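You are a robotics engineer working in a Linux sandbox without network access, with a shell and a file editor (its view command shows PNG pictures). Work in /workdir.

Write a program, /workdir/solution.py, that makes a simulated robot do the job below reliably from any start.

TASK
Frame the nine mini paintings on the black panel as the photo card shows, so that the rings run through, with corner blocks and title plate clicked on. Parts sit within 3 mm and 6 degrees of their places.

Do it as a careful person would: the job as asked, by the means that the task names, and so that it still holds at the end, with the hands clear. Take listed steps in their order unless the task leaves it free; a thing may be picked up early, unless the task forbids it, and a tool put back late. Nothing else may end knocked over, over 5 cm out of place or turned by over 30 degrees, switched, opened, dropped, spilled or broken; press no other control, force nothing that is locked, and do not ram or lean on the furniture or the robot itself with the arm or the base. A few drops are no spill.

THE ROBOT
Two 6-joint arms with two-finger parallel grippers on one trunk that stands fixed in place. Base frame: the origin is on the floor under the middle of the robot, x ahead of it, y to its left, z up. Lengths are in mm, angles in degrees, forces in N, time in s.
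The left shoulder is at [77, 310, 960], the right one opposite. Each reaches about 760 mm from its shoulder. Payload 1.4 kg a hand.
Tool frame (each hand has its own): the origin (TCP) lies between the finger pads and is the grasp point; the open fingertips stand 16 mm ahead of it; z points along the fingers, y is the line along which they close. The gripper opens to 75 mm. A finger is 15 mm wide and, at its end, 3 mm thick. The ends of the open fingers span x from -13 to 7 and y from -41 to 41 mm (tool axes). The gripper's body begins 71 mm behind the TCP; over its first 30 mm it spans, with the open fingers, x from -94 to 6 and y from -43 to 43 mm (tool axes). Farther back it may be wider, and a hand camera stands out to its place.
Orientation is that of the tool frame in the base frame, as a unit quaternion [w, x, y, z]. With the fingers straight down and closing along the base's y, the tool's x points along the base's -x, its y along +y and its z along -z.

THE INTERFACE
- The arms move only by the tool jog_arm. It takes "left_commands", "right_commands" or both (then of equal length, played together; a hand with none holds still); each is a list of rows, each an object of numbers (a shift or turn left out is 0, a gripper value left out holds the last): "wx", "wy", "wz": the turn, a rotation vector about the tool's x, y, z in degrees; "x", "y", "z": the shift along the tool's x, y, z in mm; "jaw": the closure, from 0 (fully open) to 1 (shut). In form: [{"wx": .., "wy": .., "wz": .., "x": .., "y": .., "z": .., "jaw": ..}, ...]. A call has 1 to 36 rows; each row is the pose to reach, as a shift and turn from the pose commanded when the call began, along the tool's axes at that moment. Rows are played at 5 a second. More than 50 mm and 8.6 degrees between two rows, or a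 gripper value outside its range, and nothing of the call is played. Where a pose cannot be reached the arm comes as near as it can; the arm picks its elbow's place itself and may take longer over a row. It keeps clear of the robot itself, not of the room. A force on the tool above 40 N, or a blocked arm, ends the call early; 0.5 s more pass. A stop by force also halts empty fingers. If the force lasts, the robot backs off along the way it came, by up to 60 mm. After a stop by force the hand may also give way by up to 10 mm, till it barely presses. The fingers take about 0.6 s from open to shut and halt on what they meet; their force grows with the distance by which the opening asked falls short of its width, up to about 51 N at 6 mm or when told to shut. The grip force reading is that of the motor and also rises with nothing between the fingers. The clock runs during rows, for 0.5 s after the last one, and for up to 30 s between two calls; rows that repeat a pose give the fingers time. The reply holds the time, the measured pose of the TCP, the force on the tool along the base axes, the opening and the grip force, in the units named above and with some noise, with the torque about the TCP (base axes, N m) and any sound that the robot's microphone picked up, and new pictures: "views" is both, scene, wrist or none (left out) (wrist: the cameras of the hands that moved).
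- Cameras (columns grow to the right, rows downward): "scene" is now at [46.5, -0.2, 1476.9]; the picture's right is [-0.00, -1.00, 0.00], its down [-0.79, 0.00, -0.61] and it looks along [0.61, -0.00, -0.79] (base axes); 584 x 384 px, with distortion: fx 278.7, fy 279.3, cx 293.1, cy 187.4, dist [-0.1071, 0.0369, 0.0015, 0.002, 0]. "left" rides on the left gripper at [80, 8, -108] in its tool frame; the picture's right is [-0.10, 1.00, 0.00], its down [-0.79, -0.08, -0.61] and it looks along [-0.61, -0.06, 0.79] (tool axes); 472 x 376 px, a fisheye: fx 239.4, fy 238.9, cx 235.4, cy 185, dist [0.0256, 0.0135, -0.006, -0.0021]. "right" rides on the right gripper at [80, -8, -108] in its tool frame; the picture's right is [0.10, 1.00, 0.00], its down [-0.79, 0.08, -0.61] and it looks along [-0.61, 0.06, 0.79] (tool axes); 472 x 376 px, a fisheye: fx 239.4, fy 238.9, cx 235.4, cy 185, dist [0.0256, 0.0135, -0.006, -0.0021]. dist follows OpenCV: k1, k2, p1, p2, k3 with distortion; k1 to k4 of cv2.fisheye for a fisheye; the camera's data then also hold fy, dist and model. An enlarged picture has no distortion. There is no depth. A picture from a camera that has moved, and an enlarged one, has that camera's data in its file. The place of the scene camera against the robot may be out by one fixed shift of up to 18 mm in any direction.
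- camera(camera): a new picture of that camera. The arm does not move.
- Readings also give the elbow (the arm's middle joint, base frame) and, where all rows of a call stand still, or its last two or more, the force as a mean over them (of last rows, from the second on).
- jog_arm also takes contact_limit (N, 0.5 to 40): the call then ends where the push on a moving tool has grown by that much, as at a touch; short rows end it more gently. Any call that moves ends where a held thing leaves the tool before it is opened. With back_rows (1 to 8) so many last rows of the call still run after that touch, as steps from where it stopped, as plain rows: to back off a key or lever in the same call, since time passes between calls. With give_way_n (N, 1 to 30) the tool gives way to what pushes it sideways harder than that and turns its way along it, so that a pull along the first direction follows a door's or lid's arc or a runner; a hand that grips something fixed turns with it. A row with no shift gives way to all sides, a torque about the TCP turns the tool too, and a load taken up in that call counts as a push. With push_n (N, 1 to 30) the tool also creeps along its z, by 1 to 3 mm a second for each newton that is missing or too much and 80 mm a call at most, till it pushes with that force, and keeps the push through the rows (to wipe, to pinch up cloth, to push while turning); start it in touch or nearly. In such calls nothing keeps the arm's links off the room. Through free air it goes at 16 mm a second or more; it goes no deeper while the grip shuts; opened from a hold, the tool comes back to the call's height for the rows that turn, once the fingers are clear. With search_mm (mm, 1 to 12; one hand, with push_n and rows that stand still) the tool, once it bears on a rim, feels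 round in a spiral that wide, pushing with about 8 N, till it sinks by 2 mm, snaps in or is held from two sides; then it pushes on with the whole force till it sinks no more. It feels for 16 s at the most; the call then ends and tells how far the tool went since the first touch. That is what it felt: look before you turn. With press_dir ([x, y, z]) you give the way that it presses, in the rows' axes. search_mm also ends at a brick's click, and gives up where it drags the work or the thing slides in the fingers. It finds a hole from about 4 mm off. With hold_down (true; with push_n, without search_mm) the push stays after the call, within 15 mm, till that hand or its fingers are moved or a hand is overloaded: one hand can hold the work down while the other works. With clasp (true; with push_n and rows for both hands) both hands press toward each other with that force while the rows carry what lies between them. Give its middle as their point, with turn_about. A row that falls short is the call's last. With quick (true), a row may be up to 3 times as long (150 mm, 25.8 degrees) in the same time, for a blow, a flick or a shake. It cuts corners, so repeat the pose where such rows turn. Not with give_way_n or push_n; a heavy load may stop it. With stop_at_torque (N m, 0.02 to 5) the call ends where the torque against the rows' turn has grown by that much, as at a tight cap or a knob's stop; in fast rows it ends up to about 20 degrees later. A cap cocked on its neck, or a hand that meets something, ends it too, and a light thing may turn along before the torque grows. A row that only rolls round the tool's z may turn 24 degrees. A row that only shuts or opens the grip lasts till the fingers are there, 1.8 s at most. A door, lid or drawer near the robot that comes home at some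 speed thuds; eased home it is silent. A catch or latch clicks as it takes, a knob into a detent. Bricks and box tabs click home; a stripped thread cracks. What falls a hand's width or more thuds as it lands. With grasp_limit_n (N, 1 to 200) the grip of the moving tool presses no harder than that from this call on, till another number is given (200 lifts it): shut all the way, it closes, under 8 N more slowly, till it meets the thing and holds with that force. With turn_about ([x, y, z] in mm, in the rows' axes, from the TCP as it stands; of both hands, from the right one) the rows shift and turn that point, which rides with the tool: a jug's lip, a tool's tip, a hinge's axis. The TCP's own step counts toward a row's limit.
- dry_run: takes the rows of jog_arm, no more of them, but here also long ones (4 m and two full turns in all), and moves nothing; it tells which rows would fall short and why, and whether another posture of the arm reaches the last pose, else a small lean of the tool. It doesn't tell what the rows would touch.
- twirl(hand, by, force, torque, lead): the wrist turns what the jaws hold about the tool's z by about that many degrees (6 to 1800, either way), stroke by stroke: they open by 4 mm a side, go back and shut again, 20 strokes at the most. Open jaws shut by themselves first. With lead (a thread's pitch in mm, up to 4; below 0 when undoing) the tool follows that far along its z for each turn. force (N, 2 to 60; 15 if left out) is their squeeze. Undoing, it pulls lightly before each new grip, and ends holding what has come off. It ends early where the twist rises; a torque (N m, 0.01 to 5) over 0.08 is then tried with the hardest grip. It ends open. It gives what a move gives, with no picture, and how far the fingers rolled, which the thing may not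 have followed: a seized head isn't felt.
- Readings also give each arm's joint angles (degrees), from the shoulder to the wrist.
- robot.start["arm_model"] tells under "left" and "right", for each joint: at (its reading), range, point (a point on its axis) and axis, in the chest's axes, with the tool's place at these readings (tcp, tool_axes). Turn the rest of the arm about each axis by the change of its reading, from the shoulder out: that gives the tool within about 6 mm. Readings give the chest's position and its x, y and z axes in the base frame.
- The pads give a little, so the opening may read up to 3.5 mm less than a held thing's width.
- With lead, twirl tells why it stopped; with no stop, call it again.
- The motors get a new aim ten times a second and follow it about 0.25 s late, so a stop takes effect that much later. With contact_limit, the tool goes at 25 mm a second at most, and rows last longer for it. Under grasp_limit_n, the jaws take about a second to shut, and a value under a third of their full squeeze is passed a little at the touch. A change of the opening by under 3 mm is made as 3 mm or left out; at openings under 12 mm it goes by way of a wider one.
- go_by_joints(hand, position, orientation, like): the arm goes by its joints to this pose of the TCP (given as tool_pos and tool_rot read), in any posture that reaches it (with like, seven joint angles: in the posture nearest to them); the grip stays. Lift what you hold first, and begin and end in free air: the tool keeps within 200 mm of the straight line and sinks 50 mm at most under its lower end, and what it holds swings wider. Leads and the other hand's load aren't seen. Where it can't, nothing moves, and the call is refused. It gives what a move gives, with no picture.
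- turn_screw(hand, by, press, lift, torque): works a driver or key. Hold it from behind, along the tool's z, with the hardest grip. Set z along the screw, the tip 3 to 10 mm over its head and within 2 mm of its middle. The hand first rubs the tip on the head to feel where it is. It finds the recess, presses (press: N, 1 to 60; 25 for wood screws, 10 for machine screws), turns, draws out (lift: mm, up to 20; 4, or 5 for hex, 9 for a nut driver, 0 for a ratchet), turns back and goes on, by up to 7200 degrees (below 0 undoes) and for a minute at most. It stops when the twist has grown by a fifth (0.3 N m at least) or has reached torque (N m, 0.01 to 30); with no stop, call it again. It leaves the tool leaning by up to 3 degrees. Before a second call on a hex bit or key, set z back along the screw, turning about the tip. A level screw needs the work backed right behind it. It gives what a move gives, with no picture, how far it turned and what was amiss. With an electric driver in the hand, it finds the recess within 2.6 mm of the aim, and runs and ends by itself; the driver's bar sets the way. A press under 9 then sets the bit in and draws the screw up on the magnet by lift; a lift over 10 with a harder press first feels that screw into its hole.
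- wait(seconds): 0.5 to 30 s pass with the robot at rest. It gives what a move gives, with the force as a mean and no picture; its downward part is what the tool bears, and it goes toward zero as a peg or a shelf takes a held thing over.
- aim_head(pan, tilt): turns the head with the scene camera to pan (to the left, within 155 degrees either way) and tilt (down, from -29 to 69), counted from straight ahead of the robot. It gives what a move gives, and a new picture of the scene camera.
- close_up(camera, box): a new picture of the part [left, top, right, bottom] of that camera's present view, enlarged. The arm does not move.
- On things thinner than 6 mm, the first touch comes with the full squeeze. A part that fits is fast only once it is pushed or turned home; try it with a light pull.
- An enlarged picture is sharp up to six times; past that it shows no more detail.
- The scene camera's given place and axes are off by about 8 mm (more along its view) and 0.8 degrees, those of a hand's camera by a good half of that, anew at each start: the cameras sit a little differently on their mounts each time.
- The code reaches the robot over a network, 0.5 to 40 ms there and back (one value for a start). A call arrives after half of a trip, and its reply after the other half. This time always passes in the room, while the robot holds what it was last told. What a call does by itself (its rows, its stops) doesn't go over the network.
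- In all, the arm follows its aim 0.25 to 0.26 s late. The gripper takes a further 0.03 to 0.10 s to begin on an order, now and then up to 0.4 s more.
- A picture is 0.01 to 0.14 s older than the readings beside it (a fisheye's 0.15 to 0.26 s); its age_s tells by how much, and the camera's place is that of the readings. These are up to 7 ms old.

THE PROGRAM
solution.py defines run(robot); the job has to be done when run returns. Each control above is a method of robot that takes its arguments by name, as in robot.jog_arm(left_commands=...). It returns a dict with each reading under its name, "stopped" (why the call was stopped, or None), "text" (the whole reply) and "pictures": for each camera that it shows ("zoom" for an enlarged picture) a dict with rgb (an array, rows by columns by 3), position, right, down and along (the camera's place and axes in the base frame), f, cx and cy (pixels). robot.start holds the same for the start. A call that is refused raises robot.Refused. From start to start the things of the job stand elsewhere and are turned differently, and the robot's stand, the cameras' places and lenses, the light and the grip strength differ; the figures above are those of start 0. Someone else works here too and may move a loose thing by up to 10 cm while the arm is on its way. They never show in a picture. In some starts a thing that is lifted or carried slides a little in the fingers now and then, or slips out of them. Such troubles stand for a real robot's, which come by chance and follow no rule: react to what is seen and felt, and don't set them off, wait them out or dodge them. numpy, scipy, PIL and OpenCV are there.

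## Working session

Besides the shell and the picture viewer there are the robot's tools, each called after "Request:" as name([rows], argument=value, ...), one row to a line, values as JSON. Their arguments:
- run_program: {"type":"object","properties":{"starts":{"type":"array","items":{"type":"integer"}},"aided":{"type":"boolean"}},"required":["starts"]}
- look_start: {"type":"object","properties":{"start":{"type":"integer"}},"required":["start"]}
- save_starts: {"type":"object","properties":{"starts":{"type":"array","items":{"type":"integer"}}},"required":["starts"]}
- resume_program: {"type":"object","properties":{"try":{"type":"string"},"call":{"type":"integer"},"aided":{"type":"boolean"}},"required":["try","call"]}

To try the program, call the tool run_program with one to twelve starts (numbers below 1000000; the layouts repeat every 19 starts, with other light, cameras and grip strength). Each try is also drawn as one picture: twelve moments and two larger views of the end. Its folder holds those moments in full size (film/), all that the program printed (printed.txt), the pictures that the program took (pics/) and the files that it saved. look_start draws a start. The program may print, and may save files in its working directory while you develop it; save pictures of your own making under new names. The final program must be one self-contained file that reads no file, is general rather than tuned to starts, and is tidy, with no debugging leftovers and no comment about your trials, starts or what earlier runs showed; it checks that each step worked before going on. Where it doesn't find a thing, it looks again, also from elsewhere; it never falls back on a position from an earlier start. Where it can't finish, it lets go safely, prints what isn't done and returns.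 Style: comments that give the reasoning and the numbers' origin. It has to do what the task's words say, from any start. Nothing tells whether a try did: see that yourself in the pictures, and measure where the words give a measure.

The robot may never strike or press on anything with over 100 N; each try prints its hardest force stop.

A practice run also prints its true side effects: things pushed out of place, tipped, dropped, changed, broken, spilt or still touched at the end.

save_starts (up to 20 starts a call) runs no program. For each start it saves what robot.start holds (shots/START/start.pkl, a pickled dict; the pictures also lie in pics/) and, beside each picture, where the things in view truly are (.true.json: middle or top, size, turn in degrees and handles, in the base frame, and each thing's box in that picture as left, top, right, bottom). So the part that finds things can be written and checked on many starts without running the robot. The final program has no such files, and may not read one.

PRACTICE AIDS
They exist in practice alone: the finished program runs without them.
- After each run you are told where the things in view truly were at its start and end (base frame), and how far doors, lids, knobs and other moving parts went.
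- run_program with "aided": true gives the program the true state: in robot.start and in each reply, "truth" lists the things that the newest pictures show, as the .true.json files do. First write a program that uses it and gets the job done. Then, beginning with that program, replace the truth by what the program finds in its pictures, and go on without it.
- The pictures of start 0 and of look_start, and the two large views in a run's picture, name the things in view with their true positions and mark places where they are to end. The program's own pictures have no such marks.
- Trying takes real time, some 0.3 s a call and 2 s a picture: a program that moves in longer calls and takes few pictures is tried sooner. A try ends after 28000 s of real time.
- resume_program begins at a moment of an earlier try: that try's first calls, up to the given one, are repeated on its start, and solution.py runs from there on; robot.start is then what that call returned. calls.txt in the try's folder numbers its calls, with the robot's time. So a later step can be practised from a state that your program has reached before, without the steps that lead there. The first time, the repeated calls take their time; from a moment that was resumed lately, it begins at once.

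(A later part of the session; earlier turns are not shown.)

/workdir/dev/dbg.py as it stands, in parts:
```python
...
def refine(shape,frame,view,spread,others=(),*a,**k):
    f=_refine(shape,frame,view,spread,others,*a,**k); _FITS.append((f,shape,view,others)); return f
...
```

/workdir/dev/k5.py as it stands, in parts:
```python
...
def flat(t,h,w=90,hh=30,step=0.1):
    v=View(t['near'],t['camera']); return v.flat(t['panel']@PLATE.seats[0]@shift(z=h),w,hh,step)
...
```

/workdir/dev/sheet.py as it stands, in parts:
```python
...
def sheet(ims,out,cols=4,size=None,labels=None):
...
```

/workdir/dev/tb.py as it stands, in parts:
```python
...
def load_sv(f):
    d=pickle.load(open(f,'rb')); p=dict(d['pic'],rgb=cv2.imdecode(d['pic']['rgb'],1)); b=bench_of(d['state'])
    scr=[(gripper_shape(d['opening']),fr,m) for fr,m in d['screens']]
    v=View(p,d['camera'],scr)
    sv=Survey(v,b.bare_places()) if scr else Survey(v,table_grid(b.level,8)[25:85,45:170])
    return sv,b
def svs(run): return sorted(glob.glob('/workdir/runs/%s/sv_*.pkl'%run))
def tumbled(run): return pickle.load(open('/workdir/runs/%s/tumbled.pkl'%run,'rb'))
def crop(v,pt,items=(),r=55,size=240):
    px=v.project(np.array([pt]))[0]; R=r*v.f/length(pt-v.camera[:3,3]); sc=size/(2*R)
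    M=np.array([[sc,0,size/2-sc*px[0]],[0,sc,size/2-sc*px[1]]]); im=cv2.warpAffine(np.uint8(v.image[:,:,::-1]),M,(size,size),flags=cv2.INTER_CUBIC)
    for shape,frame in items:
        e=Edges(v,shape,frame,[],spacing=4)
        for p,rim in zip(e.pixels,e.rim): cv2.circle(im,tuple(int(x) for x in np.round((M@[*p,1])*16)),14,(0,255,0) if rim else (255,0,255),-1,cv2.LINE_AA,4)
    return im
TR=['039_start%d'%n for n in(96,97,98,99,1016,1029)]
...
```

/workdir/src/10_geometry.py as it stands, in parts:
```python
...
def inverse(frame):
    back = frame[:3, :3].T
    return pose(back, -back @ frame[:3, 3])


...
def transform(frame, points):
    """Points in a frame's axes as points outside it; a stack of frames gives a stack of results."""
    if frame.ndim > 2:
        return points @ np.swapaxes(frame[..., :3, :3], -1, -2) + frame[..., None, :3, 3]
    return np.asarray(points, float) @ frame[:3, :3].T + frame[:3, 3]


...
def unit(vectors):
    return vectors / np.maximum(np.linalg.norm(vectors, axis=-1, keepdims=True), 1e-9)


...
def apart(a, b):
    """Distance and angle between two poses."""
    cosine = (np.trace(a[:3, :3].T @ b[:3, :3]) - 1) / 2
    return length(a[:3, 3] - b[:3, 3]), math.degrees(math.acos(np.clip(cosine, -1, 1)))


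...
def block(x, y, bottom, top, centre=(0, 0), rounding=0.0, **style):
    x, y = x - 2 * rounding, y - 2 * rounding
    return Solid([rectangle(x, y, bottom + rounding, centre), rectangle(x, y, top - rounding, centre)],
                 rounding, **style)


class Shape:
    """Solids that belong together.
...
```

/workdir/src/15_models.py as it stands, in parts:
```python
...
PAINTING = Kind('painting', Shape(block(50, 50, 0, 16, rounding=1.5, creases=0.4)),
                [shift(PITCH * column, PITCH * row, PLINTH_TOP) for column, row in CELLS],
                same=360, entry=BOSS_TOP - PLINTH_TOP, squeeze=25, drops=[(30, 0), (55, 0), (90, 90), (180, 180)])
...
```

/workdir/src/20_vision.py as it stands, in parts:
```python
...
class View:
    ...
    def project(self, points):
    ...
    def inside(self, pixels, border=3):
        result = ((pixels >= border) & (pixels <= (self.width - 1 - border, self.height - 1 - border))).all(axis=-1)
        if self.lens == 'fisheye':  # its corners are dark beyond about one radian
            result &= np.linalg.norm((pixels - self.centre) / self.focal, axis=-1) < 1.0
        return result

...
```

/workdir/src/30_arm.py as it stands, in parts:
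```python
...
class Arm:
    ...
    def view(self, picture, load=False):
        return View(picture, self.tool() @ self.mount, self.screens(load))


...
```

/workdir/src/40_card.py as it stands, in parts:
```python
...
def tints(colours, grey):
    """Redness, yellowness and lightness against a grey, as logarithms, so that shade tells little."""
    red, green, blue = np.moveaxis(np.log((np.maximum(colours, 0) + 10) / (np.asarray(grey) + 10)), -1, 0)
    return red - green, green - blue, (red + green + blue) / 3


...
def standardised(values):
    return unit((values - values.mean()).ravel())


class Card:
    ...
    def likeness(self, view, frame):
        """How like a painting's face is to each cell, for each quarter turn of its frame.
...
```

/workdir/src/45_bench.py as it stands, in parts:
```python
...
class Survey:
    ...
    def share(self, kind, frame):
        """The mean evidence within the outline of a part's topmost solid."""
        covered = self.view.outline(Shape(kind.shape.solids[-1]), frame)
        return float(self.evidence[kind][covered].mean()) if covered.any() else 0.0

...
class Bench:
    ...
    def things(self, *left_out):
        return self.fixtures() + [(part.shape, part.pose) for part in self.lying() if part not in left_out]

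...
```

View /workdir/view/a.jpg

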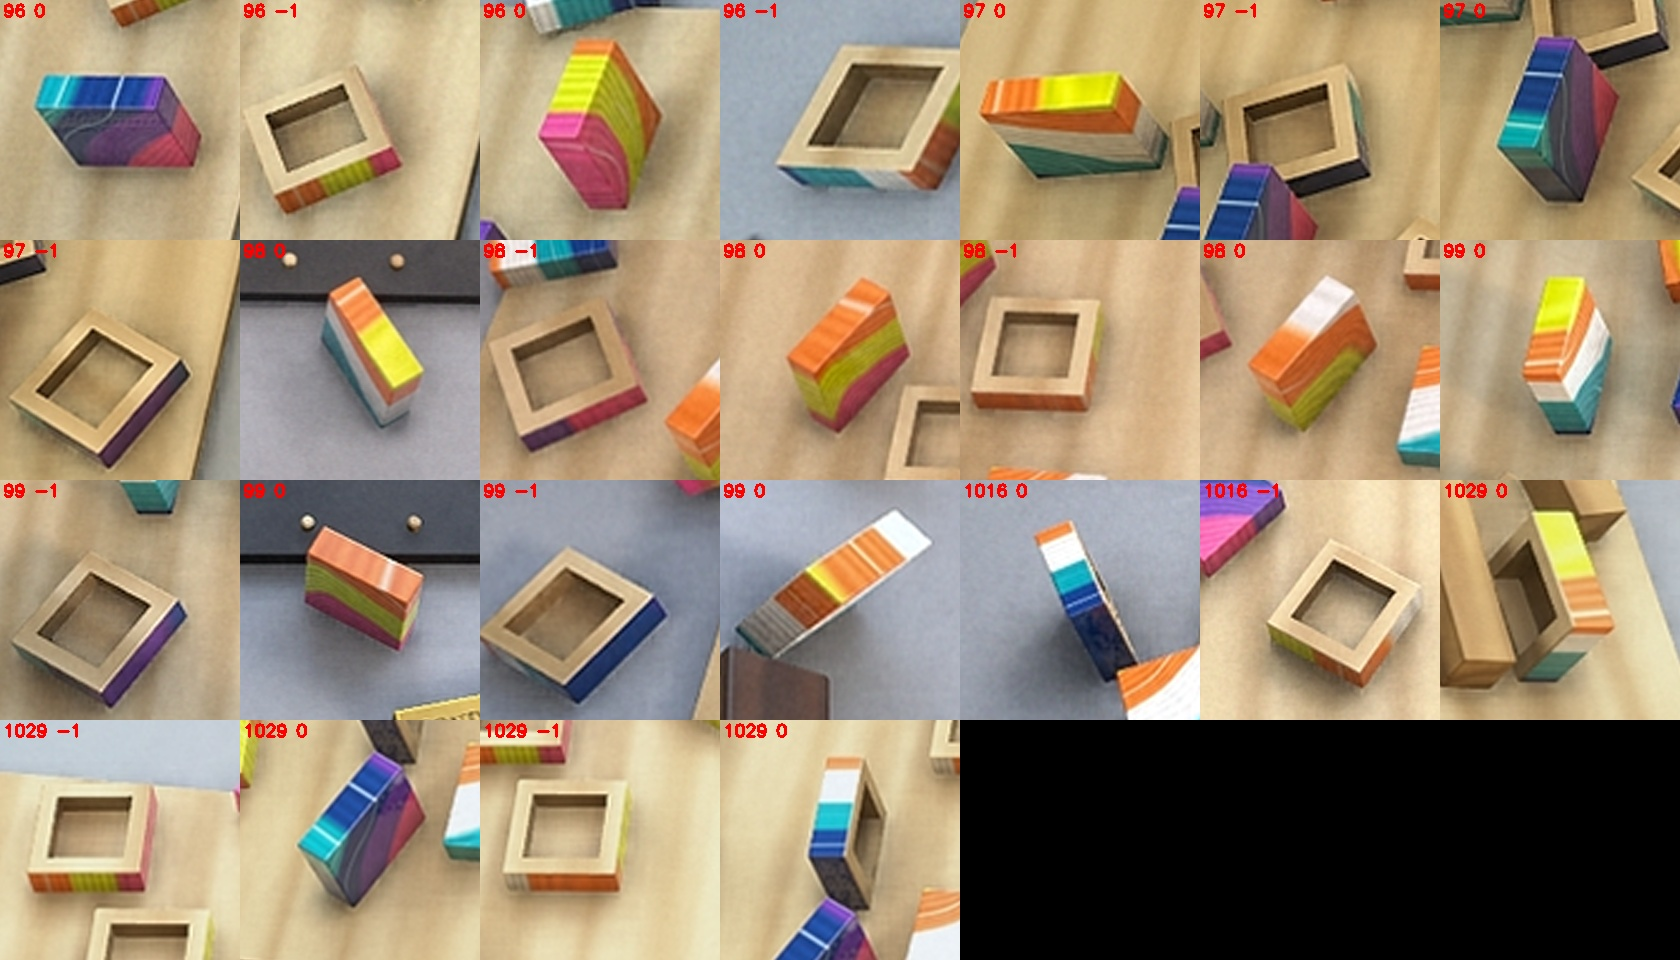

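```bash
cd /workdir/dev && cat ed.py && cat > tb1.py <<'E'
from tb import *
POCK={w:Shape(block(w,w,-0.1,0.1,creases=0)) for w in(32,33,34,35,36)}
ims=[];lab=[]
for run in TR:
    for f in svs(run)[1:]:
        sv,b=load_sv(f); v=sv.view
        T=tumbled(run)
        for P in T:
            if not v.inside(v.project(transform(P,PAINTING.skin))).all(): continue
            oth=b.things()+[(PAINTING.shape,Q) for Q in T if Q is not P]
            fit=refine(PAINTING.shape,P,v,[5,5,1,1,1,8],oth,(8,5,3,3),pivot=transform(P,PAINTING.middle))
            F=fit.pose; s=''
            for fr in(F,F@PAINTING.flip):
                c=fr[:3,2]@unit(fr[:3,3]-v.camera[:3,3])
                if c>0: s+=' %s c%.2f '%('true ' if fr is F else 'false',c)+' '.join('%.2f'%refine(POCK[w],fr,v,[2,2,2,.5,.5,.5],oth,reaches=(5,3)).support for w in POCK)
            print(run[9:],f[-8:-4],'z%5.1f'%P[2,2],'sup %.2f d %.1f %.1f'%(fit.support,*apart(F,P)),'share %.2f like %.2f'%(sv.share(PAINTING,F),b.card.likeness(v,F).max()),s)
E
python3 tb1.py
```

```text
def sub(f,a,b):
    f='/workdir/'+f if '/' in f else __import__('glob').glob('/workdir/src/%s*'%f)[0]
    s=open(f).read(); assert s.count(a)==1,(f,a[:60],s.count(a)); open(f,'w').write(s.replace(a,b))
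96 0148 z  0.0 sup 0.96 d 1.1 0.8 share 0.73 like 0.96  false c0.45 0.55 0.57 0.52 0.54 0.64
96 0148 z -1.0 sup 0.53 d 1.1 1.4 share 0.08 like 0.19  true  c0.76 0.45 0.49 0.46 0.46 0.41
96 0148 z  0.0 sup 0.94 d 2.7 1.0 share 0.61 like 0.95  false c0.45 0.44 0.33 0.54 0.58 0.61
96 0148 z -1.0 sup 0.44 d 3.8 0.8 share 0.06 like 0.30  true  c0.69 0.45 0.45 0.41 0.32 0.28
96 0153 z  0.0 sup 0.87 d 0.6 0.6 share 0.81 like 0.97  false c0.45 0.19 0.17 0.42 0.42 0.43
96 0153 z -1.0 sup 0.36 d 1.7 0.3 share 0.08 like 0.18  true  c0.74 0.30 0.33 0.32 0.30 0.26
96 0153 z  0.0 sup 0.89 d 2.4 0.4 share 0.59 like 0.90  false c0.37 0.32 0.33 0.32 0.28 0.46
96 0153 z -1.0 sup 0.52 d 2.7 1.7 share 0.04 like 0.24  true  c0.63 0.55 0.49 0.44 0.43 0.33
96 0158 z  0.0 sup 0.78 d 2.5 0.4 share 0.68 like 0.58  false c0.09 0.54 0.54 0.40 0.60 0.64
96 0168 z -1.0 sup 0.48 d 4.2 0.3 share 0.05 like 0.20  true  c0.78 0.31 0.40 0.41 0.32 0.24
97 0165 z  0.0 sup 0.93 d 3.0 5.1 share 0.36 like 0.93  false c0.50 0.49 0.60 0.61 0.60 0.38
97 0165 z -1.0 sup 0.65 d 5.6 9.0 share 0.10 like 0.23  true  c0.78 0.65 0.74 0.75 0.66 0.58
97 0165 z  0.0 sup 0.95 d 0.4 2.3 share 0.70 like 0.93  false c0.44 0.56 0.57 0.58 0.50 0.49
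97 0165 z -1.0 sup 0.57 d 2.7 0.9 share 0.07 like 0.20  true  c0.83 0.55 0.63 0.66 0.62 0.51
97 0170 z  0.0 sup 0.88 d 3.9 4.9 share 0.35 like 0.96  false c0.58 0.26 0.22 0.44 0.42 0.22
97 0170 z -1.0 sup 0.57 d 6.4 8.8 share 0.14 like 0.26  true  c0.76 0.58 0.68 0.70 0.65 0.55
97 0170 z  0.0 sup 0.90 d 0.7 2.0 share 0.54 like 0.86  false c0.31 0.47 0.30 0.47 0.47 0.56
97 0170 z -1.0 sup 0.51 d 2.4 0.6 share 0.00 like 0.18  true  c0.87 0.24 0.33 0.36 0.23 0.22
97 0175 z -1.0 sup 0.55 d 5.1 8.7 share 0.03 like 0.23  true  c0.79 0.40 0.42 0.56 0.47 0.37
97 0185 z -1.0 sup 0.34 d 3.5 8.7 share 0.07 like 0.16  true  c0.81 0.43 0.46 0.30 0.30 0.23
97 0185 z -1.0 sup 0.51 d 1.7 1.4 share 0.00 like 0.17  true  c0.89 0.28 0.30 0.37 0.31 0.27
98 0162 z  0.0 sup 0.89 d 5.2 0.3 share 0.37 like 0.68  false c0.29 0.77 0.75 0.77 0.75 0.66
98 0162 z -1.0 sup 0.50 d 0.6 1.1 share 0.03 like 0.27  true  c0.82 0.40 0.43 0.47 0.45 0.41
98 0162 z  0.0 sup 0.92 d 4.6 0.8 share 0.36 like 0.93  false c0.49 0.48 0.31 0.48 0.50 0.57
98 0162 z -1.0 sup 0.49 d 4.1 0.9 share 0.00 like 0.30  true  c0.84 0.43 0.50 0.52 0.53 0.51
98 0162 z  0.0 sup 0.89 d 3.8 0.3 share 0.41 like 0.91  false c0.46 0.45 0.46 0.48 0.48 0.48
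98 0167 z -1.0 sup 0.57 d 6.0 0.5 share 0.04 like 0.28  true  c0.83 0.51 0.60 0.64 0.57 0.47
98 0167 z  0.0 sup 0.84 d 4.4 1.3 share 0.34 like 0.94  false c0.28 0.28 0.43 0.41 0.38 0.53
98 0167 z  0.0 sup 0.20 d 0.9 0.7 share 0.35 like 0.29  false c0.14 0.18 0.13 0.18 0.19 0.17
98 0172 z  0.0 sup 0.91 d 3.6 0.6 share 0.17 like 0.23  true  c0.48 0.81 0.93 0.90 0.71 0.55
98 0177 z  0.0 sup 0.84 d 5.0 0.7 share 0.22 like 0.34  true  c0.29 0.84 0.89 0.87 0.76 0.62
98 0177 z -1.0 sup 0.40 d 2.9 0.4 share 0.01 like 0.19  true  c0.77 0.32 0.32 0.42 0.31 0.27
98 0182 z -1.0 sup 0.47 d 0.9 0.2 share 0.01 like 0.21  true  c0.82 0.31 0.41 0.37 0.28 0.24
98 0182 z  0.0 sup 0.84 d 4.8 0.5 share 0.30 like 0.25  false c0.01 0.90 0.89 0.87 0.87 0.87
98 0182 z -1.0 sup 0.41 d 3.5 1.3 share 0.00 like 0.25  true  c0.69 0.43 0.45 0.42 0.36 0.31
98 0182 z  0.0 sup 0.70 d 2.7 3.8 share 0.44 like 0.31  true  c0.03 0.77 0.77 0.72 0.72 0.72
98 0203 z  0.0 sup 0.80 d 6.0 0.3 share 0.19 like 0.19  true  c0.45 0.71 0.76 0.77 0.71 0.64
99 0162 z  0.0 sup 0.92 d 3.9 0.1 share 0.57 like 0.90  false c0.32 0.54 0.52 0.49 0.58 0.59
99 0162 z -1.0 sup 0.56 d 3.5 0.8 share 0.10 like 0.22  true  c0.83 0.56 0.63 0.66 0.62 0.54
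99 0162 z  0.0 sup 0.93 d 5.6 0.3 share 0.26 like 0.89  false c0.42 0.47 0.50 0.51 0.57 0.56
99 0162 z -1.0 sup 0.57 d 2.8 0.5 share 0.13 like 0.24  true  c0.74 0.60 0.61 0.63 0.62 0.57
99 0162 z  0.0 sup 0.89 d 5.5 0.4 share 0.19 like 0.31  false c0.03 0.91 0.91 0.91 0.93 0.93
99 0167 z  0.0 sup 0.76 d 3.8 0.7 share 0.48 like 0.57  false c0.06 0.64 0.69 0.69 0.71 0.68
99 0167 z -1.0 sup 0.48 d 1.8 1.3 share 0.03 like 0.20  true  c0.88 0.25 0.40 0.39 0.27 0.23
99 0167 z -1.0 sup 0.52 d 4.8 0.5 share 0.13 like 0.19  true  c0.69 0.61 0.63 0.70 0.41 0.38
99 0182 z  0.0 sup 0.88 d 6.0 0.7 share 0.25 like 0.10  true  c0.13 0.88 0.86 0.83 0.80 0.73
99 0182 z -1.0 sup 0.50 d 1.7 1.4 share 0.00 like 0.16  true  c0.89 0.28 0.34 0.36 0.24 0.21
99 0188 z  0.0 sup 0.84 d 5.0 2.2 share 0.17 like 0.16  true  c0.02 0.87 0.87 0.87 0.86 0.87
99 0203 z  0.0 sup 0.70 d 4.1 5.1 share 0.25 like 0.30  true  c0.02 0.84 0.84 0.84 0.83 0.76
1016 0095 z  0.0 sup 0.81 d 2.7 1.9 share 0.73 like 0.29  true  c0.00 0.91 0.91 0.91 0.91 0.90
1016 0095 z -1.0 sup 0.52 d 0.4 0.9 share 0.03 like 0.22  true  c0.86 0.40 0.50 0.49 0.37 0.34
1016 0100 z  0.0 sup 0.87 d 3.5 0.1 share 0.67 like 0.97  false c0.45 0.30 0.31 0.36 0.49 0.53
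1016 0115 z  0.0 sup 0.83 d 2.9 0.4 share 0.67 like 0.96  false c0.34 0.29 0.27 0.31 0.35 0.34
1016 0115 z -1.0 sup 0.43 d 0.8 1.3 share 0.12 like 0.13  true  c0.75 0.50 0.49 0.54 0.50 0.57
1029 0164 z  0.0 sup 0.90 d 5.8 0.3 share 0.18 like 0.18  true  c0.47 0.76 0.84 0.89 0.86 0.79
1029 0164 z -1.0 sup 0.67 d 4.8 1.0 share 0.11 like 0.19  true  c0.78 0.67 0.74 0.72 0.65 0.62
1029 0164 z  0.0 sup 0.96 d 4.5 0.2 share 0.73 like 0.89  false c0.43 0.59 0.50 0.53 0.52 0.53
1029 0164 z -1.0 sup 0.59 d 7.1 0.6 share 0.02 like 0.25  true  c0.83 0.64 0.69 0.69 0.64 0.56
1029 0164 z  0.0 sup 0.92 d 4.5 0.1 share 0.36 like 0.32  true  c0.26 0.68 0.71 0.75 0.75 0.73
1029 0169 z  0.0 sup 0.77 d 4.1 0.8 share 0.59 like 0.64  false c0.06 0.60 0.52 0.60 0.65 0.65
1029 0174 z -1.0 sup 0.51 d 7.0 0.2 share 0.04 like 0.21  true  c0.52 0.45 0.51 0.55 0.53 0.50
1029 0179 z -1.0 sup 0.58 d 5.3 0.2 share 0.02 like 0.25  true  c0.77 0.30 0.43 0.49 0.45 0.35
1029 0179 z -1.0 sup 0.38 d 5.2 0.4 share 0.00 like 0.23  true  c0.77 0.50 0.49 0.47 0.50 0.50
1029 0184 z -1.0 sup 0.47 d 3.3 4.5 share 0.09 like 0.24  true  c0.61 0.45 0.46 0.47 0.49 0.42
1029 0184 z  0.0 sup 0.64 d 2.8 2.0 share 0.57 like 0.54  true  c0.10 0.68 0.69 0.75 0.75 0.70
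1029 0184 z -1.0 sup 0.46 d 3.8 1.9 share 0.00 like 0.32  true  c0.66 0.39 0.41 0.39 0.41 0.30
1029 0184 z  0.0 sup 0.91 d 4.9 0.3 share 0.43 like 0.97  false c0.33 0.32 0.35 0.34 0.52 0.41
1029 0190 z  0.0 sup 0.84 d 5.4 0.7 share 0.17 like 0.14  true  c0.47 0.59 0.75 0.82 0.82 0.74
```

```bash
cd /workdir/dev && cat > tb2.py <<'E'
from tb import *
SH=Shape(block(33.6,33.6,-0.2,-0.1,creases=0),block(50, 50, 0, 16, rounding=1.5, creases=0.4))
def back(view,frame,depth=10,fl=0.6):
    eye=transform(inverse(frame),view.camera[:3,3]); t=np.arange(-21,22,2.); pts=np.dstack(np.meshgrid(t,-t))
    floor=pts+(pts-eye[:2])*depth/-eye[2]
    tem=np.where(np.abs(pts).max(axis=2)>16.8,1,np.where(np.abs(floor).max(axis=2)>16.8,0,fl))
    return standardised(cv2.GaussianBlur(tem,(0,0),0.6))@standardised(np.log(view.flat(frame,44,44,2).mean(axis=2)+10))
def hue(view,frame):
    c=view.flat(frame,44,44,2); r,y,l=tints(c,100); return math.hypot(r.std(),y.std())
if __name__=='__main__':
  for run in TR:
    for f in svs(run)[1:]:
        sv,b=load_sv(f); v=sv.view
        T=tumbled(run)
        for P in T:
            if not v.inside(v.project(transform(P,PAINTING.skin))).all(): continue
            oth=b.things()+[(PAINTING.shape,Q) for Q in T if Q is not P]
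            fit=refine(SH,P,v,[5,5,1,1,1,8],oth,(8,5,3,3),pivot=transform(P,PAINTING.middle))
            F=fit.pose; s=''
            for fr in(F,F@PAINTING.flip):
                c=fr[:3,2]@unit(fr[:3,3]-v.camera[:3,3])
                if c>0: s+=' %s c%.2f '%('true ' if fr is F else 'false',c)+' '.join('%.2f'%back(v,fr,d,fl) for d,fl in((8,.6),(10,.6),(12,.6),(10,.4),(10,.8)))+' like %.2f hue %.2f'%(b.card.likeness(v,fr@PAINTING.flip).max(),hue(v,fr))
            print(run[9:],f[-8:-4],'z%5.1f'%P[2,2],'sup %.2f'%fit.support,s)
E
python3 tb2.py | sort -k3,4 -s | cut -c1-110
```

```text
96 0148 z  0.0 sup 0.96  false c0.45 -0.05 -0.05 -0.04 -0.05 -0.04 like 0.96 hue 0.32
96 0148 z  0.0 sup 0.94  false c0.45 -0.12 -0.18 -0.21 -0.24 -0.12 like 0.95 hue 0.63
96 0153 z  0.0 sup 0.87  false c0.45 -0.12 -0.13 -0.11 -0.12 -0.14 like 0.97 hue 0.35
96 0153 z  0.0 sup 0.89  false c0.37 -0.19 -0.22 -0.24 -0.25 -0.19 like 0.90 hue 0.50
96 0158 z  0.0 sup 0.78  false c0.09 -0.04 -0.04 -0.04 -0.04 -0.04 like 0.58 hue 0.23
97 0165 z  0.0 sup 0.93  false c0.50 -0.19 -0.24 -0.32 -0.30 -0.18 like 0.93 hue 0.44
97 0165 z  0.0 sup 0.95  false c0.44 -0.07 -0.08 -0.09 -0.08 -0.08 like 0.93 hue 0.31
97 0170 z  0.0 sup 0.88  false c0.58 -0.22 -0.24 -0.30 -0.32 -0.15 like 0.96 hue 0.50
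97 0170 z  0.0 sup 0.90  false c0.31 -0.04 -0.04 -0.04 -0.04 -0.04 like 0.86 hue 0.23
98 0162 z  0.0 sup 0.89  false c0.29 -0.32 -0.34 -0.33 -0.34 -0.34 like 0.68 hue 0.30
98 0162 z  0.0 sup 0.92  false c0.49 -0.11 -0.19 -0.23 -0.25 -0.11 like 0.93 hue 0.80
98 0162 z  0.0 sup 0.89  false c0.46 -0.03 -0.04 -0.04 -0.06 -0.03 like 0.91 hue 0.34
98 0167 z  0.0 sup 0.84  false c0.28 -0.25 -0.28 -0.31 -0.30 -0.27 like 0.94 hue 0.38
98 0167 z  0.0 sup 0.20  false c0.14 0.18 0.18 0.18 0.18 0.18 like 0.29 hue 0.14
98 0172 z  0.0 sup 0.91  true  c0.48 0.68 0.79 0.84 0.84 0.72 like 0.27 hue 0.07
98 0177 z  0.0 sup 0.83  true  c0.29 0.74 0.85 0.86 0.86 0.83 like 0.22 hue 0.04
98 0182 z  0.0 sup 0.85  false c0.01 -0.18 -0.18 -0.18 -0.18 -0.18 like 0.26 hue 0.07
98 0182 z  0.0 sup 0.72  true  c0.02 0.23 0.23 0.23 0.23 0.23 like 0.13 hue 0.13
98 0203 z  0.0 sup 0.80  true  c0.45 0.56 0.62 0.67 0.69 0.54 like 0.26 hue 0.07
99 0162 z  0.0 sup 0.92  false c0.32 -0.29 -0.34 -0.38 -0.36 -0.32 like 0.90 hue 0.41
99 0162 z  0.0 sup 0.93  false c0.42 0.02 -0.07 -0.13 -0.13 -0.01 like 0.89 hue 0.53
99 0162 z  0.0 sup 0.89  false c0.03 -0.24 -0.24 -0.24 -0.24 -0.24 like 0.31 hue 0.06
99 0167 z  0.0 sup 0.76  false c0.06 -0.36 -0.36 -0.36 -0.36 -0.36 like 0.57 hue 0.13
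99 0182 z  0.0 sup 0.84  true  c0.13 0.83 0.83 0.83 0.83 0.83 like 0.23 hue 0.06
99 0188 z  0.0 sup 0.85  true  c0.01 0.15 0.15 0.15 0.15 0.15 like 0.18 hue 0.06
99 0203 z  0.0 sup 0.74  true  c0.02 -0.04 -0.04 -0.04 -0.04 -0.04 like 0.28 hue 0.15
1016 0095 z  0.0 sup 0.80 
1016 0100 z  0.0 sup 0.87  false c0.45 -0.21 -0.25 -0.24 -0.22 -0.26 like 0.97 hue 0.37
1016 0115 z  0.0 sup 0.83  false c0.34 -0.14 -0.14 -0.12 -0.13 -0.15 like 0.96 hue 0.34
1029 0164 z  0.0 sup 0.89  true  c0.48 0.39 0.40 0.44 0.51 0.28 like 0.37 hue 0.08
1029 0164 z  0.0 sup 0.96  false c0.43 -0.27 -0.27 -0.25 -0.25 -0.29 like 0.89 hue 0.32
1029 0164 z  0.0 sup 0.85  true  c0.26 0.59 0.66 0.66 0.66 0.66 like 0.26 hue 0.08
1029 0169 z  0.0 sup 0.77  false c0.06 -0.05 -0.05 -0.05 -0.05 -0.05 like 0.64 hue 0.09
1029 0184 z  0.0 sup 0.62  true  c0.10 0.62 0.62 0.62 0.62 0.62 like 0.20 hue 0.08
1029 0184 z  0.0 sup 0.91  false c0.33 -0.23 -0.24 -0.23 -0.23 -0.24 like 0.97 hue 0.22
1029 0190 z  0.0 sup 0.81  true  c0.47 0.46 0.50 0.51 0.58 0.40 like 0.35 hue 0.07
96 0148 z -1.0 sup 0.54  true  c0.76 0.40 0.44 0.44 0.37 0.48 like 0.16 hue 0.08
96 0148 z -1.0 sup 0.36  true  c0.69 0.07 0.04 0.04 0.13 -0.06 like 0.25 hue 0.20
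96 0153 z -1.0 sup 0.35  true  c0.74 0.34 0.37 0.38 0.36 0.35 like 0.18 hue 0.06
96 0153 z -1.0 sup 0.49  true  c0.63 0.11 0.06 0.02 0.15 -0.05 like 0.22 hue 0.17
96 0168 z -1.0 sup 0.36  true  c0.77 0.31 0.36 0.35 0.38 0.30 like 0.19 hue 0.06
97 0165 z -1.0 sup 0.69  true  c0.78 0.45 0.45 0.47 0.36 0.52 like 0.19 hue 0.19
97 0165 z -1.0 sup 0.56  true  c0.83 0.44 0.50 0.50 0.45 0.52 like 0.20 hue 0.08
97 0170 z -1.0 sup 0.62  true  c0.76 0.46 0.51 0.50 0.42 0.56 like 0.19 hue 0.29
97 0170 z -1.0 sup 0.46  true  c0.87 0.36 0.34 0.34 0.37 0.27 like 0.24 hue 0.06
97 0175 z -1.0 sup 0.17  true  c0.78 0.06 0.04 0.04 0.19 -0.13 like 0.19 hue 0.13
97 0185 z -1.0 sup 0.25  true  c0.81 -0.01 -0.01 0.02 0.13 -0.19 like 0.20 hue 0.09
97 0185 z -1.0 sup 0.45  true  c0.89 0.22 0.22 0.16 0.32 0.05 like 0.29 hue 0.05
98 0162 z -1.0 sup 0.48  true  c0.82 0.47 0.53 0.54 0.43 0.61 like 0.23 hue 0.07
98 0162 z -1.0 sup 0.49  true  c0.84 0.38 0.40 0.40 0.35 0.43 like 0.25 hue 0.09
98 0167 z -1.0 sup 0.37  true  c0.83 0.44 0.48 0.49 0.46 0.47 like 0.28 hue 0.06
98 0177 z -1.0 sup 0.34  true  c0.77 0.13 0.11 0.06 0.23 -0.04 like 0.30 hue 0.07
98 0182 z -1.0 sup 0.42  true  c0.82 0.35 0.35 0.33 0.41 0.25 like 0.30 hue 0.07
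98 0182 z -1.0 sup 0.39  true  c0.69 0.21 0.24 0.20 0.29 0.17 like 0.25 hue 0.08
99 0162 z -1.0 sup 0.56  true  c0.83 0.39 0.41 0.41 0.46 0.31 like 0.22 hue 0.06
99 0162 z -1.0 sup 0.56  true  c0.74 0.30 0.31 0.32 0.40 0.19 like 0.31 hue 0.17
99 0167 z -1.0 sup 0.45  true  c0.88 0.34 0.28 0.28 0.36 0.15 like 0.26 hue 0.06
99 0167 z -1.0 sup 0.57  true  c0.70 0.24 0.27 0.30 0.39 0.12 like 0.35 hue 0.16
99 0182 z -1.0 sup 0.44  true  c0.89 0.23 0.23 0.16 0.33 0.04 like 0.30 hue 0.06
1016 0095 z -1.0 sup 0.49  true  c0.86 0.36 0.35 0.35 0.37 0.29 like 0.42 hue 0.07
1016 0115 z -1.0 sup 0.46  true  c0.75 0.34 0.34 0.34 0.27 0.40 like 0.18 hue 0.17
1029 0164 z -1.0 sup 0.69  true  c0.78 0.50 0.50 0.52 0.41 0.56 like 0.25 hue 0.13
1029 0164 z -1.0 sup 0.62  true  c0.83 0.45 0.51 0.50 0.39 0.60 like 0.20 hue 0.12
1029 0174 z -1.0 sup 0.51  true  c0.52 0.02 -0.00 0.00 0.11 -0.11 like 0.39 hue 0.12
1029 0179 z -1.0 sup 0.54  true  c0.77 0.40 0.33 0.38 0.42 0.20 like 0.22 hue 0.09
1029 0179 z -1.0 sup 0.32  true  c0.77 -0.01 -0.05 -0.04 0.05 -0.16 like 0.20 hue 0.09
1029 0184 z -1.0 sup 0.47  true  c0.61 0.33 0.40 0.38 0.41 0.37 like 0.30 hue 0.13
1029 0184 z -1.0 sup 0.41  true  c0.66 0.28 0.28 0.27 0.32 0.21 like 0.23 hue 0.12
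```

```bash
cd /workdir/dev && cat > tb3.py <<'E'
from tb2 import *
ims=[];lab=[]
for run in TR:
    for f in svs(run)[1:3]:
        sv,b=load_sv(f); v=sv.view; T=tumbled(run)
        for P in T:
            if P[2,2]>-.5 or not v.inside(v.project(transform(P,PAINTING.skin))).all(): continue
            oth=b.things()+[(PAINTING.shape,Q) for Q in T if Q is not P]
            fit=refine(SH,P,v,[5,5,1,1,1,8],oth,(8,5,3,3),pivot=transform(P,PAINTING.middle))
            ims.append(crop(v,transform(P,PAINTING.middle),[(SH,fit.pose)],45,300)); lab.append(run[9:]+' %.2f'%fit.support)
sheet(ims[:15],'../view/a.jpg',5,None,lab)
E
python3 tb3.py
```

```text
(no output)
```

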